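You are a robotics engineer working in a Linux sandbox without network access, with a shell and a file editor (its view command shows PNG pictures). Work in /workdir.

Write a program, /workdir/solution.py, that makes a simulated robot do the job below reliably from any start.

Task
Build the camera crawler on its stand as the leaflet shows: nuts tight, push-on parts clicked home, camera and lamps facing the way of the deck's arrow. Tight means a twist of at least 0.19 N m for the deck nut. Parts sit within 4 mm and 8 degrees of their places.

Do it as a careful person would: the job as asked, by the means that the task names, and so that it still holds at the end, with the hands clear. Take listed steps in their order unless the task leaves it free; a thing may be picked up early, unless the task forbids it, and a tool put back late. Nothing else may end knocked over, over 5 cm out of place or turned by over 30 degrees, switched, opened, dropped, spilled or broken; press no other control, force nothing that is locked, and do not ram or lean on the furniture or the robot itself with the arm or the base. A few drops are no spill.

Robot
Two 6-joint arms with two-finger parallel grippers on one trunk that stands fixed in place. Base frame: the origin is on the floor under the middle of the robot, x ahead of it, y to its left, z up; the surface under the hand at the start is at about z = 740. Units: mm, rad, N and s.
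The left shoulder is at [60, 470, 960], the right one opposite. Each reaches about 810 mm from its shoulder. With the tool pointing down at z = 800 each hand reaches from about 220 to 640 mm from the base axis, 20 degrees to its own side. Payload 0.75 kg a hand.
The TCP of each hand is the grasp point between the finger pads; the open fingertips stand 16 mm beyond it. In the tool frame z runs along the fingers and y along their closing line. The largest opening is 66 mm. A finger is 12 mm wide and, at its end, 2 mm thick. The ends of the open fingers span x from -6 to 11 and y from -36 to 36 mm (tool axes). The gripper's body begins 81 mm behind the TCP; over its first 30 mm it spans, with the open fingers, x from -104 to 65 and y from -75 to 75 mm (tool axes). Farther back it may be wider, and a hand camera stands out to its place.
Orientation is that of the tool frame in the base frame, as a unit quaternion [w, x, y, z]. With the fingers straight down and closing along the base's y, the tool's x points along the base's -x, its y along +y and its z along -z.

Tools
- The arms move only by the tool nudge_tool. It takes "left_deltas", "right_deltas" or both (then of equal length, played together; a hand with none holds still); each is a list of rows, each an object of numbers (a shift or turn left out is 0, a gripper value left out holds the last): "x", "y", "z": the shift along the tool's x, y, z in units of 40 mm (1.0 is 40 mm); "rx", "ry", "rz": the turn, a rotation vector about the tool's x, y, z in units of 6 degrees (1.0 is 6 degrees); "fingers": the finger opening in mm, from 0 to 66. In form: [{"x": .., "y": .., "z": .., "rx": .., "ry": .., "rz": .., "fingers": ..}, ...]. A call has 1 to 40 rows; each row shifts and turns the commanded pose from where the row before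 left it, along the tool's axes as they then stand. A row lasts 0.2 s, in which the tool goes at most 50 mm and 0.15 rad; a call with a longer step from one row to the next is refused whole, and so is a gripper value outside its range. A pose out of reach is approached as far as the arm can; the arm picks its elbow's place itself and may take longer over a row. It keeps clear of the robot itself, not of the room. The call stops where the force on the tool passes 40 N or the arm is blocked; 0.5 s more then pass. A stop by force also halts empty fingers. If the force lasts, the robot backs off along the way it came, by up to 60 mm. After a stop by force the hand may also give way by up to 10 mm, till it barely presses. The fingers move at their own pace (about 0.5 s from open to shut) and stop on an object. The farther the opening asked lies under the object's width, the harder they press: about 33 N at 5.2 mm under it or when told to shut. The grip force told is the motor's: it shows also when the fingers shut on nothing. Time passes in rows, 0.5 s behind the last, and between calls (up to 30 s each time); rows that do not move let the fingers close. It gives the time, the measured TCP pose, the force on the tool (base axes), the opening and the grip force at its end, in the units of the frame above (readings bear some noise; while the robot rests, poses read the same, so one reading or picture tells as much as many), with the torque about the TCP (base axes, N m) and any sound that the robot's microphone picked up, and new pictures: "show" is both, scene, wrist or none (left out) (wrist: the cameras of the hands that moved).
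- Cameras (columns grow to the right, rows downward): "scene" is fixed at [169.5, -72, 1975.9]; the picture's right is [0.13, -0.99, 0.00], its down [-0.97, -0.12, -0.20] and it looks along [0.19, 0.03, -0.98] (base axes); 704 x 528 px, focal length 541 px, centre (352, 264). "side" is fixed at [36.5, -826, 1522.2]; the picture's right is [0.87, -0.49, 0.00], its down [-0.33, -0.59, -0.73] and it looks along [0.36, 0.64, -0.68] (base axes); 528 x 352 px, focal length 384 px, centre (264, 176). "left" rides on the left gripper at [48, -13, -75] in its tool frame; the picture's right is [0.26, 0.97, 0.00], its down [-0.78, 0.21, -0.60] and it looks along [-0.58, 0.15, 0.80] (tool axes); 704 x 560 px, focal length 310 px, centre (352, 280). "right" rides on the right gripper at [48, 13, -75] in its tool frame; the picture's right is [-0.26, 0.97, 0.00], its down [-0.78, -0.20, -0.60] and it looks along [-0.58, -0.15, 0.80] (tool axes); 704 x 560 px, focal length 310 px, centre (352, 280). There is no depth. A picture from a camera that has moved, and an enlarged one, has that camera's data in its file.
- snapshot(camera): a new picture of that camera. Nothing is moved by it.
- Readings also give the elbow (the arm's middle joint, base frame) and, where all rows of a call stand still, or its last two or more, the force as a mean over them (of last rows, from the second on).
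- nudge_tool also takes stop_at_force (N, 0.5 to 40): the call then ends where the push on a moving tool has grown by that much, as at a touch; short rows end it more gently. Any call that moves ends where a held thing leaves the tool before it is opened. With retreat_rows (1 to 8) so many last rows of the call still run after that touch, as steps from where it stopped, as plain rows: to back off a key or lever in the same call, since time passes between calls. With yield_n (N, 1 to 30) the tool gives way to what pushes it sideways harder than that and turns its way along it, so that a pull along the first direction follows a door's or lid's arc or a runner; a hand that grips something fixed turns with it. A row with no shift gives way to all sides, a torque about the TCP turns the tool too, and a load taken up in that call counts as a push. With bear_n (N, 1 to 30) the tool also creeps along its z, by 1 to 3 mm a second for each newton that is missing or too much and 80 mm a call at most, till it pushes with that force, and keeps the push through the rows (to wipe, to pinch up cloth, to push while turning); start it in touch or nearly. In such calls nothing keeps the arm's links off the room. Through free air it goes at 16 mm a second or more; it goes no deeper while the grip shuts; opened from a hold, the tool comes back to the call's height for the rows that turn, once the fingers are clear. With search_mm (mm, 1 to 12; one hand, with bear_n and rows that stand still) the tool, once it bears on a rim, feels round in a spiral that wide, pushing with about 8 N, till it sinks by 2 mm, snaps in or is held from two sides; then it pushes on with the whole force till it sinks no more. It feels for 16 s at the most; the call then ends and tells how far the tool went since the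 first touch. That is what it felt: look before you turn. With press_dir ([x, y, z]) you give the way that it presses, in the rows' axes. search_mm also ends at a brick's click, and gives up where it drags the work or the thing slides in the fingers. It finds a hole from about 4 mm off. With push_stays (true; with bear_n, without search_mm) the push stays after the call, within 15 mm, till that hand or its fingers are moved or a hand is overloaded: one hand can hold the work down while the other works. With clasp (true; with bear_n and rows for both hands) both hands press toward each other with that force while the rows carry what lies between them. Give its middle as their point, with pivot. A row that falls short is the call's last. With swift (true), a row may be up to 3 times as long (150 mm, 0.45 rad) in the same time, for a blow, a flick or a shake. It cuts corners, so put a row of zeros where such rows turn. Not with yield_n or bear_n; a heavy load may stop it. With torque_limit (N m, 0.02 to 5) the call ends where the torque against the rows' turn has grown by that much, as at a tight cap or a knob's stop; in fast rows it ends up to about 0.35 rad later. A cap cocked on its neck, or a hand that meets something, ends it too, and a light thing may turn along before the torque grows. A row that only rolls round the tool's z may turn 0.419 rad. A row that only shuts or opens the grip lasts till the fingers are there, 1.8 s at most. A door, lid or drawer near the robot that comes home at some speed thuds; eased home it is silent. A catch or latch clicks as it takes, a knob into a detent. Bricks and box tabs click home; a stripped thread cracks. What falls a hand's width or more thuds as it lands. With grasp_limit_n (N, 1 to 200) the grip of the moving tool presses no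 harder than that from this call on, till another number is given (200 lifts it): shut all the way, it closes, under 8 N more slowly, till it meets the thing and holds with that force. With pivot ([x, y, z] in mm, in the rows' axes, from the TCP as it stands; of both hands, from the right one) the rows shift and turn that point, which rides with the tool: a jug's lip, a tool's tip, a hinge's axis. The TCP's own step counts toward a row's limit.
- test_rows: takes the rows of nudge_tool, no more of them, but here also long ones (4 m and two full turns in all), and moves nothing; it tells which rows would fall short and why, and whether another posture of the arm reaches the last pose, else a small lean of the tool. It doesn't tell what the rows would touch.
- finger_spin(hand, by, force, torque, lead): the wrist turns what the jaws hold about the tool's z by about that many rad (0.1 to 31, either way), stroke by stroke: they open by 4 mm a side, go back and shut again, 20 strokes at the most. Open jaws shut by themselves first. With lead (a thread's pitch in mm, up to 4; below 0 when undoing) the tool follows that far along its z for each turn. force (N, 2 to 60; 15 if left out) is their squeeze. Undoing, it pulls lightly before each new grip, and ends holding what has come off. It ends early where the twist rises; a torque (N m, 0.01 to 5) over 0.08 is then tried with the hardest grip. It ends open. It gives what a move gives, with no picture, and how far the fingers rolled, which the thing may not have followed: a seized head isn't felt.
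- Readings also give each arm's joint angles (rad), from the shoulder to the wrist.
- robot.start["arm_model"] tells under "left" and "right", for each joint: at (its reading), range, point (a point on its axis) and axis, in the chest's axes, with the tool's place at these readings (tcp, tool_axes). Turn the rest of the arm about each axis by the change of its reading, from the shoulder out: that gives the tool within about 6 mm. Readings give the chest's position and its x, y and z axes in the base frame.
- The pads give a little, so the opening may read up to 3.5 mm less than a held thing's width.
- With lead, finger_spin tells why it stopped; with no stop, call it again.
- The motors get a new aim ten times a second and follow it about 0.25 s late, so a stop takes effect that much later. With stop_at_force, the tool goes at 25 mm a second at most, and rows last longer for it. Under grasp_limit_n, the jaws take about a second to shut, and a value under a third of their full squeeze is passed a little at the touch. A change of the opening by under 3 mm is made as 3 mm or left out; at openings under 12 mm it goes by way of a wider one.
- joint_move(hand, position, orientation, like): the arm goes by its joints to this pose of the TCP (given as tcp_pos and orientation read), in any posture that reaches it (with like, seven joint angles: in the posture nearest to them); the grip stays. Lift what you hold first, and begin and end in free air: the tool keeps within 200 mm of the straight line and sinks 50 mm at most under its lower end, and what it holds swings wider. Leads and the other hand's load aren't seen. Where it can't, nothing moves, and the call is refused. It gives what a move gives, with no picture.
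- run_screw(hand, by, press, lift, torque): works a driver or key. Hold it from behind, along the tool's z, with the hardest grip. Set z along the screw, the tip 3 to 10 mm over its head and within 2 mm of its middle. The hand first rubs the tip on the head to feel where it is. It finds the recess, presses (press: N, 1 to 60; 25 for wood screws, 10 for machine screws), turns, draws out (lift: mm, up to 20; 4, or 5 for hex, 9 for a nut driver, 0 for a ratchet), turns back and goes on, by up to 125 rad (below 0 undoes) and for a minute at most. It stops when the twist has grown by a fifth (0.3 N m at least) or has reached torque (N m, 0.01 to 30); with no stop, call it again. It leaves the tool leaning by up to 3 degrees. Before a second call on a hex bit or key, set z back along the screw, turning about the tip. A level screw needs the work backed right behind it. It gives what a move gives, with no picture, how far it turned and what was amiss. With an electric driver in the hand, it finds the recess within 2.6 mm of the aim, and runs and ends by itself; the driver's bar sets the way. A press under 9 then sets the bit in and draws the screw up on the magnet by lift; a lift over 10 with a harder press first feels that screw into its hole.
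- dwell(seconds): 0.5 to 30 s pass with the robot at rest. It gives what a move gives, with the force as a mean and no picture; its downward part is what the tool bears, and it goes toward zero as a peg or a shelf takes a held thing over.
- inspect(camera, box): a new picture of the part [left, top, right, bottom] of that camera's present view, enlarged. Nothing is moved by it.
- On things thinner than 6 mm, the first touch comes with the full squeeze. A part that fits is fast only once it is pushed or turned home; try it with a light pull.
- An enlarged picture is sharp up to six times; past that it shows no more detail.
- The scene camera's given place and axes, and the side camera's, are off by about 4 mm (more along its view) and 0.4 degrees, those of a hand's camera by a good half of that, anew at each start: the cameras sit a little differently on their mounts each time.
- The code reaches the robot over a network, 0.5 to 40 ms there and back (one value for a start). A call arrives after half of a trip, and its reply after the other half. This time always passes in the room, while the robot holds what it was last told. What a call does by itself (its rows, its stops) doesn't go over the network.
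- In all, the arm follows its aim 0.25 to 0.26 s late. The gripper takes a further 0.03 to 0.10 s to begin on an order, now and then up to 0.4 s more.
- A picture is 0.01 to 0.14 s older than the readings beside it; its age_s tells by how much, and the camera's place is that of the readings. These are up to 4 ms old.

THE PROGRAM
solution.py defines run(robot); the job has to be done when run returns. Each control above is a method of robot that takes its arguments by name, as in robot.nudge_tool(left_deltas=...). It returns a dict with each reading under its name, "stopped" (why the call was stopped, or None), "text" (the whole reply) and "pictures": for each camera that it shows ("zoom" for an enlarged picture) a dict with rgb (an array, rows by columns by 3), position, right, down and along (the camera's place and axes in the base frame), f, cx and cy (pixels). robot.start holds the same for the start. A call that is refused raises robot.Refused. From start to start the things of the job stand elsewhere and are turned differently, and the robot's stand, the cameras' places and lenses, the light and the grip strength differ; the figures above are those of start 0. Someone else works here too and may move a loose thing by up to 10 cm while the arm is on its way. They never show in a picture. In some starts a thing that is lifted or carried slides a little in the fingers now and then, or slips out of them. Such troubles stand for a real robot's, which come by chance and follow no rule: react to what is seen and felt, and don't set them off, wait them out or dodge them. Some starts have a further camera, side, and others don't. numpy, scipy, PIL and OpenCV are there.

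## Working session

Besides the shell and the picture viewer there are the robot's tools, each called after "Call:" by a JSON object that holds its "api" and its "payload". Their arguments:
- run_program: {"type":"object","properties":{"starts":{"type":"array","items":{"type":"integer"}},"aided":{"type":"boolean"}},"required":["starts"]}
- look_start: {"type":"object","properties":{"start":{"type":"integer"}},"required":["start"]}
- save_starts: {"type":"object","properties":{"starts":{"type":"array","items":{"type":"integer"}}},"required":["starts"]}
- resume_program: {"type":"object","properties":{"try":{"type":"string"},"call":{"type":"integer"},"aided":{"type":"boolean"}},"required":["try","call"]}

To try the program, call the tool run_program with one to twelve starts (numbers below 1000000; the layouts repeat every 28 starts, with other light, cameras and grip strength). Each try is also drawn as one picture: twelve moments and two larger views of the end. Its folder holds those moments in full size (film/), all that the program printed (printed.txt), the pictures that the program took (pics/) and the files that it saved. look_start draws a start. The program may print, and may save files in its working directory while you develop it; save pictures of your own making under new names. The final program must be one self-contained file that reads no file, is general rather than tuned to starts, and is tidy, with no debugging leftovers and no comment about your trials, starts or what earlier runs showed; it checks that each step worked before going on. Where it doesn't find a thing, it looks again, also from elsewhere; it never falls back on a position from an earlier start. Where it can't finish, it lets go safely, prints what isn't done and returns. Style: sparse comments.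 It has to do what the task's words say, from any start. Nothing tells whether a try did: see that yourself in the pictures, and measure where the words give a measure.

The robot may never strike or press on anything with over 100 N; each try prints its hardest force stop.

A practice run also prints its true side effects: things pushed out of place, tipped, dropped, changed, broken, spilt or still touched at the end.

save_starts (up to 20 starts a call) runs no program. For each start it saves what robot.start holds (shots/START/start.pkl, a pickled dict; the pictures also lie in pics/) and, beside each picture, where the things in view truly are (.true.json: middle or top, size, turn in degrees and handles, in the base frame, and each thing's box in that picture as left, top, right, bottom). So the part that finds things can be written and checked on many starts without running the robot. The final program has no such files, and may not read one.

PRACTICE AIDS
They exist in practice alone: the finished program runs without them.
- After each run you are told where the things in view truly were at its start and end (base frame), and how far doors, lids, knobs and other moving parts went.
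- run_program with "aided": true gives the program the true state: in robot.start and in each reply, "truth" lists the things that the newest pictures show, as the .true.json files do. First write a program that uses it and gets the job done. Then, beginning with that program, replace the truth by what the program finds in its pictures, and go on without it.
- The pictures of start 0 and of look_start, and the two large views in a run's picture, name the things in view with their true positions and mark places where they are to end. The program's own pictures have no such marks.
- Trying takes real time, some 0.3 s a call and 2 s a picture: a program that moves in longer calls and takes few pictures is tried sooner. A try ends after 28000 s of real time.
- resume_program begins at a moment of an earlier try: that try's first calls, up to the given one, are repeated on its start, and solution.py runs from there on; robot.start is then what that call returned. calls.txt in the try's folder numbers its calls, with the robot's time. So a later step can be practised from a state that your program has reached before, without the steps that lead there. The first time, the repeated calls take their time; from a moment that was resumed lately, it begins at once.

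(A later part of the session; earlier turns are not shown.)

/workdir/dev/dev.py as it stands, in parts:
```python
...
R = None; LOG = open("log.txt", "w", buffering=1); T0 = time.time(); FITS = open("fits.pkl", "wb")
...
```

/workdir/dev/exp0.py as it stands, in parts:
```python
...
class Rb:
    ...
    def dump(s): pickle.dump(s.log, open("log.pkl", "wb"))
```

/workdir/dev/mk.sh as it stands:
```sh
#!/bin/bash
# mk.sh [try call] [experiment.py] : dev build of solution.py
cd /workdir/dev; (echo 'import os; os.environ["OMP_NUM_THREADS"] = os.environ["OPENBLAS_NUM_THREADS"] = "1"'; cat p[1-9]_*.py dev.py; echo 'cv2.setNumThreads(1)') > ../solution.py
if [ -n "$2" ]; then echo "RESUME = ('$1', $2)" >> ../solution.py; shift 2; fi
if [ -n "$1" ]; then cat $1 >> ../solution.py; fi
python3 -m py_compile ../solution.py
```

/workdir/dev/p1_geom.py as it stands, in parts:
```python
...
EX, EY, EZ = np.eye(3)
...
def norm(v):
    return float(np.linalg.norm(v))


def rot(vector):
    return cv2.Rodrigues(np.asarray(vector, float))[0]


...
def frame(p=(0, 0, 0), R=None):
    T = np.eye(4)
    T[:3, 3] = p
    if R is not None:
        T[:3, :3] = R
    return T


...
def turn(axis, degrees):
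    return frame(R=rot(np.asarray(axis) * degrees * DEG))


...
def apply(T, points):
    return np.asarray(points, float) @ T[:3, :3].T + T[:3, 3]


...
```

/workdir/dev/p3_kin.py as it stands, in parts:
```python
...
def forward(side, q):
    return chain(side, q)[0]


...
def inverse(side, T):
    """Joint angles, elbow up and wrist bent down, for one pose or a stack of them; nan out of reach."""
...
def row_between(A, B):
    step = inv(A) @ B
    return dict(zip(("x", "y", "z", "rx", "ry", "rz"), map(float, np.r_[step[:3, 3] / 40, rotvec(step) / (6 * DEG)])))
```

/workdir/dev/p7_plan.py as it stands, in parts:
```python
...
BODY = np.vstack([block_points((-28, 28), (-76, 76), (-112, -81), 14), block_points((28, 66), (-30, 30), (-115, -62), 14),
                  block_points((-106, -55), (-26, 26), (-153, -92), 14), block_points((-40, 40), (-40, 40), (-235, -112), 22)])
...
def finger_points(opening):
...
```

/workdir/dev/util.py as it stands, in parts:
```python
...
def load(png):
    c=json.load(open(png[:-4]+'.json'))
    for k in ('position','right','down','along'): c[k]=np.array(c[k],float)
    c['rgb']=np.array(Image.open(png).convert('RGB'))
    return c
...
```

```bash
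cd /workdir/dev; cat > x.py <<'E'
def EXPERIMENT(job):
    import re
    arm = job.arms[1]; rng = np.random.default_rng(0); out = []
    while len(out) < 500:
        y, z = rng.uniform(-650, 100), rng.uniform(750, 950)
        R0 = frame((0, 0, 0), rot(np.r_[rng.normal(0, 0.4, 2), 0])) @ turn(EY, 180) @ turn(EZ, rng.uniform(0, 360))
        poses = [frame((x, y, z)) @ R0 for x in np.arange(380, 50, -10.0)]
        qs = inverse("right", np.array(poses))
        ok = np.cumprod((qs[:, 4] > 0.25) & (np.abs(qs[:, 5]) < 2.95) & (np.abs(qs[:, 3]) < 2.2) & (np.abs(qs[:, 5] - qs[0, 5]) < 2)).sum()
        if ok < 10: continue
        way = [forward("right", q) for q in np.linspace(arm.aim, qs[0], 7)] + poses[1:ok]
        t = R.r.test_rows(right_deltas=[row_between(a, b) for a, b in zip(way, way[1:])])["text"]
        m = re.search(r"\(row (\d+): ([^;)]*)", t)
        out.append((way[int(m[1])] if m else way[-1], m[2] if m else "free", int(m[1]) if m else 0))
    pickle.dump(out, open("probe.pkl", "wb"))
E
./mk.sh x.py
```

```text
(no output)
```

Call:
{"api": "run_program", "payload": {"starts": [12], "aided": true}}

```text
start 12: the program ran to its end; ended at 8 s after 500 calls; force stops 0; side effects: none; picture: runs/027_start12/film.png
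truly, at the start (base frame, mm): work stand middle [515.0, 44.0, 768.0], turned 174.0 degrees; crawler chassis middle [512.0, 469.0, 779.0], turned -111.0 degrees; drive wheel unit middle [479.0, -151.0, 787.0], turned -90.0 degrees; drive wheel unit middle [479.0, -239.0, 787.0], turned -90.0 degrees; drive wheel unit middle [569.0, -151.0, 787.0], turned -90.0 degrees; drive wheel unit middle [569.0, -239.0, 787.0], turned -90.0 degrees; battery pack middle [356.0, 345.0, 762.0], turned -98.0 degrees; crawler bumper middle [325.0, 56.0, 750.0], turned 95.0 degrees; crawler bumper middle [660.0, -437.0, 750.0], turned 85.0 degrees; crawler deck middle [500.0, 257.0, 769.0], turned -13.0 degrees; roll bar middle [467.0, -313.0, 799.0], turned 0.0 degrees; roll bar middle [467.0, -359.0, 799.0], turned 0.0 degrees; radio receiver middle [352.0, 168.0, 752.0], turned -91.0 degrees; mast camera middle [360.0, -429.0, 759.0], turned -162.0 degrees; deck nut middle [313.0, 5.0, 752.0], turned 124.0 degrees; deck nut middle [388.0, -311.0, 761.0], turned 70.0 degrees
truly, at the end (base frame, mm): work stand middle [515.0, 44.0, 768.0], turned 174.0 degrees; crawler chassis middle [512.0, 469.0, 779.0], turned -111.0 degrees; drive wheel unit middle [479.0, -151.0, 787.0], turned -90.0 degrees; drive wheel unit middle [479.0, -239.0, 787.0], turned -90.0 degrees; drive wheel unit middle [569.0, -151.0, 787.0], turned -90.0 degrees; drive wheel unit middle [569.0, -239.0, 787.0], turned -90.0 degrees; battery pack middle [356.0, 345.0, 762.0], turned -98.0 degrees; crawler bumper middle [325.0, 56.0, 750.0], turned 95.0 degrees; crawler bumper middle [660.0, -437.0, 750.0], turned 85.0 degrees; crawler deck middle [500.0, 257.0, 769.0], turned -13.0 degrees; roll bar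 middle [467.0, -313.0, 799.0], turned 0.0 degrees; roll bar middle [467.0, -359.0, 799.0], turned 0.0 degrees; radio receiver middle [352.0, 168.0, 752.0], turned -91.0 degrees; mast camera middle [360.0, -429.0, 759.0], turned -162.0 degrees; deck nut middle [313.0, 5.0, 752.0], turned 124.0 degrees; deck nut middle [388.0, -311.0, 761.0], turned 70.0 degrees
calls 0 real 73 cpu 2 filled 0
```

```bash
cd /workdir/dev; cat > t28.py <<'E'
from lib import *
import collections
o=pickle.load(open('../runs/027_start12/probe.pkl','rb')); print(collections.Counter((w,n>6) for T,w,n in o))
im=np.full((900,1400,3),255,np.uint8)
for T,w,n in o:
    if n<=6 and w!='free': continue
    P=apply(T,np.vstack([finger_points(66)[::5],BODY])); c=(255,0,0) if 'body' in w else (0,160,0) if w=='free' else (0,0,255)
    d=np.linalg.norm(P[:,:2]-(60,-470),axis=1); p=P[d.argmin()] if T[1,3]<-250 else P[P[:,0].argmin()]
    cv2.circle(im,(int(700-p[1]*-1+0)+0,int(400-p[0])),2,c,-1)
    cv2.circle(im,(int(900+(d.min() if T[1,3]<-250 else p[0])),int(1150-p[2])),2,c,-1)
    cv2.circle(im,(int(700+T[1,3]),int(850-T[0,3])),2,c,-1)
cv2.circle(im,(230,340),5,(0,0,0));cv2.circle(im,(230,790),5,(0,0,0))
cv2.imwrite('../pics/m.png',im[...,::-1])
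E
python3 t28.py
```

```text
Counter({("the arm would meet the robot's body", True): 334, ('free', False): 138, ('the arm would meet the other arm', False): 20, ('the arm would meet the other arm', True): 4, ('joint 2 at its end (1 is at the shoulder', False): 2, ('joint 5 at its end (1 is at the shoulder', False): 2})
```

View /workdir/pics/m.png

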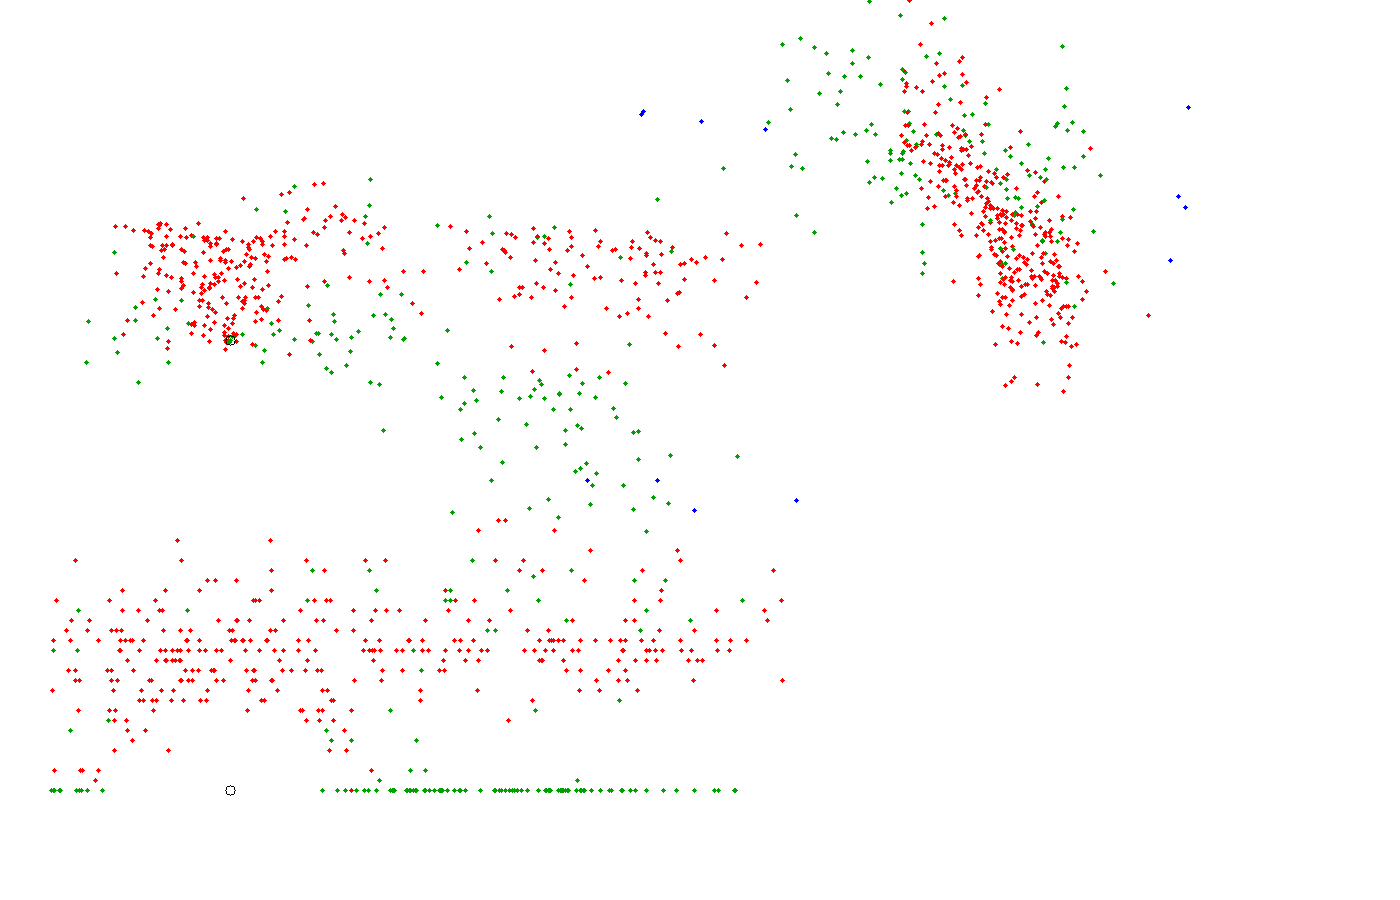

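```bash
cd /workdir/dev; cat > t28.py <<'E'
from lib import *
o=pickle.load(open('../runs/027_start12/probe.pkl','rb'))
H=np.vstack([finger_points(66)[::3],BODY])
B=np.array([apply(T,H) for T,w,n in o if 'body' in w]); F=np.array([apply(T,H) for T,w,n in o if w=='free'])
def m(P,X,Z): return np.hypot(np.maximum(P[...,0]-X,0),np.maximum(P[...,2]-Z,0)).min(-1)
res=[]
for X in range(100,200,10):
  for Z in range(760,960,10):
    b=m(B,X,Z); res.append((np.percentile(b,90)-np.percentile(b,10) if np.median(b)>12 else 99,X,Z,np.percentile(b,[0,10,50,90,98,100]),np.percentile(m(F,X,Z),[0,10])))
for r in sorted(res,key=lambda r:r[0])[:6]: print(r)
_,X,Z,*_=min(res,key=lambda r:r[0]); b=m(B,X,Z); Ts=[T for T,w,n in o if 'body' in w]
for i in np.argsort(-b)[:14]: print(b[i].round(),Ts[i][:3,3].round(),Ts[i][:3,2].round(2),Ts[i][:3,0].round(2),inverse('right',Ts[i]).round(2))
E
python3 t28.py
```

```text
(np.float64(31.46102043236612), 140, 870, array([ 0.  ,  0.  , 15.21, 31.46, 49.47, 66.49]), array([0., 0.]))
(np.float64(33.21163593442211), 130, 900, array([ 0.  ,  0.  , 13.19, 33.21, 39.97, 41.56]), array([0., 0.]))
(np.float64(34.02263322846437), 130, 890, array([ 0.  ,  0.  , 17.19, 34.02, 41.19, 47.08]), array([0., 0.]))
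(np.float64(36.362570952417), 130, 880, array([ 0.  ,  0.  , 20.6 , 36.36, 44.57, 56.49]), array([0., 0.]))
(np.float64(38.51622974186707), 140, 860, array([ 0.  ,  0.  , 18.04, 38.52, 59.32, 75.22]), array([0., 0.]))
(np.float64(39.06796760130339), 130, 870, array([ 0.  ,  0.  , 23.87, 39.07, 53.08, 66.49]), array([0., 0.]))
66.0 [ 210. -469.  928.] [ 0.53 -0.29 -0.8 ] [ 0.68 -0.42  0.6 ] [ 0.92 -0.96  2.85 -0.68  1.23 -1.45]
62.0 [ 250. -444.  901.] [ 0.44  0.14 -0.89] [0.79 0.4  0.46] [-0.02 -0.76  2.82  0.25  0.64  2.51]
59.0 [ 190. -421.  949.] [ 0.36  0.55 -0.75] [-0.18 -0.75 -0.64] [-0.81 -0.92  2.8   0.7   1.49 -2.21]
53.0 [ 150. -439.  935.] [-0.06 -0.15 -0.99] [ 0.77 -0.64  0.05] [ 0.55 -0.79  2.63 -0.1   1.42 -1.88]
52.0 [ 120. -554.  939.] [-0.04  0.02 -1.  ] [-0.99  0.09  0.04] [-0.91 -0.83  2.63 -0.02  1.38 -0.81]
51.0 [ 150. -435.  942.] [-0.25 -0.28 -0.93] [-0.6   0.8  -0.08] [ 0.58 -0.56  2.54 -0.1   1.54  1.54]
50.0 [ 140. -546.  942.] [ 0.65  0.4  -0.65] [-0.69 -0.07 -0.72] [-1.87 -0.44  2.67  0.52  1.62 -2.29]
49.0 [ 140. -453.  940.] [ 0.02  0.13 -0.99] [-0.99  0.11 -0.  ] [-0.12 -1.    2.69  0.14  1.46 -0.03]
49.0 [ 140. -378.  938.] [ 0.42  0.13 -0.9 ] [-0.85 -0.3  -0.44] [ 1.63 -1.05  2.77 -0.45  1.33  1.38]
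49.0 [ 100. -586.  944.] [ 0.19 -0.29 -0.94] [-0.34 -0.91  0.22] [-1.53 -1.11  2.73  0.19  1.21 -2.81]
48.0 [ 220. -509.  885.] [ 0.24 -0.26 -0.94] [ 0.76 -0.55  0.35] [ 0.11 -0.67  2.81 -0.4   0.83 -2.14]
48.0 [ 170. -428.  947.] [ 0.39  0.2  -0.9 ] [-0.51  0.86 -0.03] [ 0.08 -1.25  2.77  0.18  1.21  1.09]
47.0 [ 180. -382.  917.] [ 0.11  0.3  -0.95] [0.91 0.36 0.22] [ 0.28 -0.83  2.74  0.3   1.05  2.89]
46.0 [ 140. -398.  938.] [-0.39  0.68 -0.62] [-0.64  0.28  0.72] [-0.38 -0.37  2.67  0.51  1.62  0.05]
```

```bash
cd /workdir/dev; cat p6_find.py
```

```text
# ---------------------------------------------------------------- finding things

AREA_LO, AREA_HI = np.array([190, -720]), np.array([900, 940])
HUE = np.array([0.1, 0.17, 0.15, 0.09, 0.05, 0.13, 0.055, 0.05, 0.09, 0.04, 0.07])
LIGHT = np.array([(70, 190), (35, 140), (45, 200), (50, 170), (45, 135), (60, 185), (75, 195), (32, 105), (8, 66),
                  (178, 255), (60, 255)])


def relief(shape, T):
    """The corner cell and the heights of the shape's top on a 1 mm grid."""
    corners = apply(T, shape.corners.reshape(-1, 3))
    lo, hi = np.floor(corners.min(0)[:2]).astype(int), np.ceil(corners.max(0)[:2]).astype(int) + 1
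    heights = np.full(hi - lo, TABLE, np.float32)
    for s, box_corners in zip(shape.solids, corners.reshape(-1, 8, 3)):
        a, b = np.floor(box_corners.min(0)[:2]).astype(int), np.ceil(box_corners.max(0)[:2]).astype(int) + 1
        x, y = np.mgrid[a[0]:b[0], a[1]:b[1]]
        eye, down = apply(inv(T), np.stack([x, y, np.full(x.shape, 2000)], -1)), -T[2, :3]
        slope = s.planes[:, :3] @ down + 1e-9
        t = -(eye @ s.planes[:, :3].T + s.planes[:, 3]) / slope
        enter, leave = t[..., slope < 0].max(-1, initial=0), t[..., slope > 0].min(-1, initial=1e6)
        if s.axis:
            w = unit(s.axis[1] - s.axis[0])
            o, e = np.cross(eye - s.axis[0], w), np.cross(down, w) + 1e-6
            disc = (o @ e) ** 2 - e @ e * ((o * o).sum(-1) - s.radius ** 2)
            root = np.sqrt(np.maximum(disc, 0))
            enter, leave = np.maximum(enter, (-o @ e - root) / (e @ e)), np.minimum(leave, (root - o @ e) / (e @ e))
        patch = heights[a[0] - lo[0]:b[0] - lo[0], a[1] - lo[1]:b[1] - lo[1]]
        np.maximum(patch, np.where(enter < leave, 2000 - enter, 0), out=patch)
    return lo, heights


class Terrain:
    """The heights of things on the table, on a 1 mm grid."""

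    def __init__(self, things):
        self.heights = np.full(AREA_HI - AREA_LO, TABLE, np.float32)
        self.wider = {0: self.heights}
        for thing in things:
            if thing.relief is None or not np.allclose(thing.relief[0], thing.T, atol=2e-3):
                thing.relief = thing.T, *relief(thing.shape, thing.T)
            corner, heights = thing.relief[1] - AREA_LO, thing.relief[2]
            a, b = np.maximum(corner, 0), np.minimum(corner + heights.shape, self.heights.shape)
            if (b > a).all():
                patch, (i, j), (k, m) = self.heights[a[0]:b[0], a[1]:b[1]], a - corner, b - corner
                np.maximum(patch, heights[i:k, j:m], out=patch)

    def under(self, points, margin=0):
        if margin not in self.wider:
            disc = cv2.getStructuringElement(cv2.MORPH_ELLIPSE, (2 * margin + 1,) * 2)
            self.wider[margin] = cv2.dilate(self.heights, disc)
        return lookup(self.wider[margin], points)

    def room(self, points, margin=0):
        """How high the lowest of the points stands over what lies within the margin of it."""
        return (points[..., 2] - self.under(points, margin)).min(-1)


def lookup(grid, points):
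    cell = np.clip((points[..., :2] - AREA_LO + 0.5).astype(int), 0, np.array(grid.shape) - 1)
    return grid[cell[..., 0], cell[..., 1]]


def settled(kind, T, terrain, eye):
    """The resting pose next to T, on the line of sight from eye; None where the thing isn't lying on level ground."""
    up = min((rest[2, :3] @ S[:3, :3].T for rest in kind.rests for S in kind.twins), key=lambda u: -u @ T[2, :3])
    if angle(up, T[2, :3]) > 14:
        return None
    middle = apply(T, kind.shape.middle)
    T = frame(middle, align(T[:3, :3] @ up, EZ)) @ frame(-middle) @ T
    points = apply(T, kind.shape.skin)
    low = points[:, 2].min()
    level = np.median(terrain.under(points[points[:, 2] < low + 1]))
    T = frame((middle - eye) * (level - low) / (middle - eye)[2]) @ T
    points = apply(T, kind.shape.skin)
    flat = np.ptp(terrain.under(points[points[:, 2] < level + 1], 2)) < 1 and terrain.room(points) > -0.5
    return T if flat and abs(level - low) < 14 else None


def paint_odds(rgb):
    """For each pixel, the log odds of each paint against the bare ground, and how much it looks like the table."""
    rgb = rgb.astype(np.float32)
    hue, light = tint(rgb), np.log(rgb.mean(-1) + 1)

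    def like(centre, width, lo, hi, glare=0.0):
        centre = centre * np.clip(hue @ centre / (centre @ centre), 1 - glare, 1)[..., None]
        off = ((hue - centre) ** 2).sum(-1) / width ** 2 + (light - np.clip(light, np.log(lo), np.log(hi))) ** 2 / 0.01
        return (1 + off / 6) ** -4

    table = like(tint(TABLE_GREY), 0.035, 112, 176)
    likes = [like(TINTS[p], HUE[p], *LIGHT[p], 0.35 * (p <= GREEN)) for p in range(len(HUE))]
    ground = table + likes[WOOD] + 0.25 * like(tint(TABLE_GREY), 0.04, 80, 120)
    odds = [np.log((a + 0.04) / ((table if p == WOOD else ground) + 0.04)) for p, a in enumerate(likes)]
    odds[METAL] = np.maximum(odds[METAL], 0.2)
    return np.clip(np.dstack(odds), -2, 2.5).astype(np.float32), table


def marked(view, kind, T, others=()):
    """From -1 to 1: whether the kind's mark shows where this pose puts it; 0 where the view can't tell."""
    if kind not in MARKS:
        return 0.0
    normal, inside, beside, _ = MARKS[kind]
    facing = unit(apply(inv(T), view.T[:3, 3]) - inside.mean(0)) @ normal
    colours = []
    for points in (inside, beside):
        c = apply(inv(view.T) @ T, points + normal)
        seen = view.shows(apply(T, points), 2) & (cast([(kind.shape, T), *others], view.T, c / c[:, 2:])[0] > c[:, 2] - 2)
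        if facing < 0.12 or seen.mean() < 0.3:
            return 0.0
        colours.append(view.sample(view.pixels(apply(T, points[seen]))).mean(0) + 15)
    contrast = np.log(colours[0][0] / colours[1][0]) * (1 if kind in (BATTERY, RECEIVER) else -1)
    if kind is LAMP:
        contrast = 1.5 * (0.38 - tint(colours[0])[1])
    return float(np.clip(contrast / 0.16 - 1, -1, 1) * min(1, facing / 0.35))


def lookalikes(kind, T):
    return [T] + [T @ S for S in (MARKS[kind].lookalikes if kind in MARKS else ())]


class Thing:
    """Something on the table; votes gather the evidence for each of its lookalike poses."""

    def __init__(self, kind, T):
        self.kind, self.shape, self.T, self.relief = kind, kind.shape, T, None
        self.votes = np.zeros(len(lookalikes(kind, T)))

    @property
    def middle(self):
        return apply(self.T, self.shape.middle)

    @property
    def sure(self):
        return self.votes[0] > self.votes[1:].max(initial=-9) + 0.75

    def vote(self, view, others=()):
        poses = lookalikes(self.kind, self.T)
        if len(poses) > 1:
            weight = min(1.0, 0.4 / view.grain(self.middle))
            self.votes += [weight * marked(view, self.kind, T, others) for T in poses]
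            best = int(self.votes.argmax())
            self.T, self.votes = poses[best], np.roll(self.votes, -best)


Find = namedtuple("Find", "merit T")


class Finder:
    """Finds things in a white-balanced view, given those that are known already."""

    def __init__(self, view, known):
        self.view, self.known = view, []
        self.small = view.shrunk(1.8 / view.grain(view.on_level(view.size / 2, TABLE)))
        self.odds, table = paint_odds(self.small.rgb)
        v, u = np.indices(table.shape) + 0.5
        ground = self.small.on_level(np.dstack([u, v]), TABLE)[..., :2]
        self.bare = ((table > 0.12) & ((ground > AREA_LO) & (ground < AREA_HI)).all(-1)).astype(np.uint8)
        labels, stats = cv2.connectedComponentsWithStats(cv2.morphologyEx(self.bare, cv2.MORPH_OPEN, np.ones((5, 5))))[1:3]
        large = (stats[:, 4] > 0.15 * stats[1:, 4].max(initial=1))[labels] & (labels > 0)
        self.top = np.zeros_like(self.bare)
        if large.any():
            cv2.fillConvexPoly(self.top, cv2.convexHull(cv2.findNonZero(large.astype(np.uint8))), 1)
        self.open = cv2.dilate(self.top, np.ones((25, 25))) > 0
        self.rims = cv2.erode(self.top, np.ones((5, 5))) == 0
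        self.odds[self.rims] *= np.where(np.arange(len(HUE)) < WOOD, 0.5, 0).astype(np.float32)
        blue = cv2.morphologyEx((self.odds[..., BLUE] > np.where(self.rims, 0.8, 1.6)).astype(np.uint8), cv2.MORPH_CLOSE, np.ones((7, 7)))
        for contour in cv2.findContours(blue, cv2.RETR_EXTERNAL, cv2.CHAIN_APPROX_SIMPLE)[0]:
            if cv2.contourArea(contour) * 1.8 ** 2 > 6500:
                cloth = cv2.dilate(cv2.fillConvexPoly(0 * blue, cv2.convexHull(contour), 1), np.ones((7, 7))) > 0
                self.open[cloth] = self.top[cloth] = 0
        for thing in known:
            self.accept(thing)

    def ground(self):
        """Where the bare table and what stands on it are, on the terrain's grid."""
        x, y = np.mgrid[AREA_LO[0]:AREA_HI[0], AREA_LO[1]:AREA_HI[1]]
        uv = self.small.pixels(np.dstack([x, y, np.full(x.shape, TABLE)])).astype(np.float32)
        return cv2.remap(self.top, uv, None, cv2.INTER_NEAREST)

    def accept(self, thing):
        self.known.append(thing)
        covered = (self.small.render([(thing.shape, thing.T)]) != ANY).astype(np.uint8)
        if thing.kind in (RACK, BOARD):
            self.odds[covered > 0, WOOD] = 0
            line = outline(self.small, thing.shape, thing.T)
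            u, v = self.small.pixels(apply(thing.T, line.points)).astype(int).T
            covered[:] = 0
            covered[v, u] = 1
        else:
            self.open &= cv2.dilate(covered, np.ones((21, 21) if thing.kind is LEAFLET else (3, 3))) == 0
        self.rims |= cv2.dilate(covered, np.ones((5, 5))) > 0

    def seeds(self, kind, most):
        """The likeliest pixels for that kind, by its key paint or else by contrast."""
        grey = np.log(self.small.rgb.mean(2, dtype=np.float32) + 10)
        if kind is NUT:
            signal = np.abs(grey - cv2.GaussianBlur(grey, (0, 0), 3)) * ~self.rims
        else:
            signal = np.maximum(self.odds[..., kind.key], 0)
        size = {WHEEL: 7, CAMERA: 5, BAR: 3, ANTENNA: 3}.get(kind, kind.shape.reach / 6)
        signal = cv2.GaussianBlur(signal * self.open, (0, 0), size)
        found, first = [], signal.max()
        while len(found) < most and signal.max() > 0.25 * first:
            found.append(cv2.minMaxLoc(signal)[3])
            cv2.circle(signal, found[-1], int(3.2 * size), 0, -1)
        return np.array(found).reshape(-1, 2) + 0.5

    def support(self, kind, T):
        """From 0 to 1: how well the paints are where this pose puts them."""
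        paints = self.small.render([(kind.shape, T)])
        v, u = np.nonzero(paints != ANY)
        return float((self.odds[v, u, paints[v, u]] * self.open[v, u]).sum()) * self.small.grain(T[:3, 3]) ** 2

    def guesses(self, kind, seed):
        """Poses near the seed, best first, from matching the kind's silhouettes in paint."""
        reach, middle = kind.shape.reach, self.small.on_level(seed, TABLE + 15)
        k = max(1, round(min(reach / 16, 9) / self.small.grain(middle)))
        r = int(1.15 * reach / self.small.grain(middle) / k) + 1
        paints = np.unique(kind.shape.paint)
        corner = seed.astype(int) - 2 * r * k
        v, u = (np.clip(corner[i] + np.arange(4 * r * k), 0, self.small.size[i] - 1) for i in (1, 0))
        window = self.odds[np.ix_(v, u, paints)] * self.open[np.ix_(v, u)][..., None]
        window = window.reshape(4 * r, k, 4 * r, k, -1).mean((1, 3))
        lens = View(np.zeros((2 * r, 2 * r, 3)), self.small.f / k, *((self.small.centre - corner) / k - r), self.small.T)
        yaws = range(-24, 25, 6) if kind in FIXTURES else range(0, 360, 15)
        found = []
        for n, rest in enumerate(kind.rests):
            ground = self.small.on_level(seed, TABLE + 4 + apply(rest, kind.shape.middle)[2]) * (1, 1, 0) + (0, 0, TABLE + 4)
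            tried = []
            for yaw in yaws:
                T = frame(ground) @ turn(EZ, yaw) @ rest
                if tried and (np.abs((T @ kind.twins)[:, None, :3, :3] - tried).max((2, 3)) < 0.02).any():
                    continue
                tried.append(T[:3, :3])
                mask = (lens.render([(kind.shape, T)])[..., None] == paints).astype(np.float32)
                _, best, _, at = cv2.minMaxLoc(cv2.matchTemplate(window, mask, cv2.TM_CCORR))
                c = apply(T, kind.shape.middle)
                found.append(Find(best * (1 - 0.01 * n), frame(lens.on_level(lens.pixels(c) + at - r, c[2]) - c) @ T))
        return sorted(found, key=lambda f: -f.merit)

    def lay(self, kind, T, terrain):
        """The pose slid along the line of sight till it lies on the terrain."""
        for _ in range(2):
            sight, points = apply(T, kind.shape.middle) - self.view.T[:3, 3], apply(T, kind.shape.skin)
            sunk = np.sort(terrain.under(points) - points[:, 2])[-4] if kind not in FIXTURES else TABLE - T[2, 3]
            T = frame(sight * sunk / sight[2]) @ T
        return T

    def refine(self, kind, T, mm):
        others = [(t.shape, t.T) for t in self.known if t.kind not in FIXTURES and norm(t.middle - T[:3, 3]) < 250]
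        flat = kind in (*FIXTURES, STAND)
        prior = spread((15, 15, 0.1), (0.05, 0.05, 8)) if flat else spread((10, 10, 2), 3 if kind is NUT else 9)
        return seek(self.view.shrunk(kind.shape.reach / 150 / self.view.grain(T[:3, 3])), kind.shape, T, prior, others, mm,
                    (-5, 0, 5) if kind in (STAND, CHASSIS, DECK) else (0,))

    def shortlist(self, kind, count, thorough):
        """Rough poses that are worth fitting."""
        if kind is NUT:
            places = [frame(self.small.on_level(seed, TABLE + 20) - (0, 0, 20)) for seed in self.seeds(kind, count + 4)]
            ways = [kind.rests[0], kind.rests[2]] + [S @ kind.rests[1] for S in spins(20) if thorough]
            return [T @ way for T in places for way in ways]
        seeds = self.seeds(kind, count + (kind is RACK if kind in FIXTURES else 3 + 3 * thorough))
        if kind is RACK:
            seeds = sorted(seeds, key=lambda seed: self.small.on_level(seed, TABLE)[1])[:1]
        pools = [self.guesses(kind, seed) for seed in seeds]
        poses = []
        for pool in pools:
            picked = []
            for merit, T in pool:
                if merit < max(0.75 * pool[0].merit, 0.35 * max(p[0].merit for p in pools)) or len(picked) > len(kind.rests):
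                    break
                if all(norm(gap(kind.twin_near(T, S), S) * (1, 1, 1, 50, 50, 50)) > 20 for S in picked):
                    picked.append(T)
            poses += picked
        return poses

    def take(self, kind, count, poses, mm, lenient=False):
        """Fit the poses and accept up to count of them."""
        pool, things = [], []
        for T in poses:
            F = self.refine(kind, T, mm)
            least = (0.12 if kind in FIXTURES else 0.58 if kind is NUT else 0.3) * (0.7 if lenient else 1)
            if F.score > least:
                merit = (F.score - 0.8 * least) * F.count * (1 if kind is NUT else self.support(kind, F.T))
                pool += [Find(merit * (1 + 0.45 * marked(self.view, kind, S)), S) for S in lookalikes(kind, F.T)]
        for merit, T in sorted(pool, key=lambda f: -f.merit):
            thing = Thing(kind, T)
            uv = self.small.pixels(apply(T, kind.shape.skin)).clip(0, self.small.size - 1).astype(int)
            if len(things) < count and merit > 0.3 * max(f.merit for f in pool) > 0 and (kind in FIXTURES or self.open[uv[:, 1], uv[:, 0]].mean() > 0.5):
                things.append(thing)
                self.accept(thing)
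        return things

    def find(self, kind, count):
        """Up to count new things of that kind."""
        fixtures = [t for t in self.known if t.kind in FIXTURES]
        places = [t.T @ T for t in fixtures if t.kind is RACK for T in RACK_PLACES.get(kind, ())]
        places = [T for T in places if all(t.kind is not kind or norm(t.T[:3, 3] - T[:3, 3]) > 15 for t in self.known)]
        things = self.take(kind, count, places, 5)
        terrain = Terrain(fixtures)
        for thorough in (False, False, True):
            if len(things) < count:
                poses = [self.lay(kind, T, terrain) for T in self.shortlist(kind, count - len(things), thorough)]
                things += self.take(kind, count - len(things), poses, 10 + kind.shape.reach / 15, thorough)
        for thing in things if kind not in FIXTURES else ():
            T = settled(kind, thing.T, terrain, self.view.T[:3, 3])
            thing.T = thing.T if T is None else T
        return things
```

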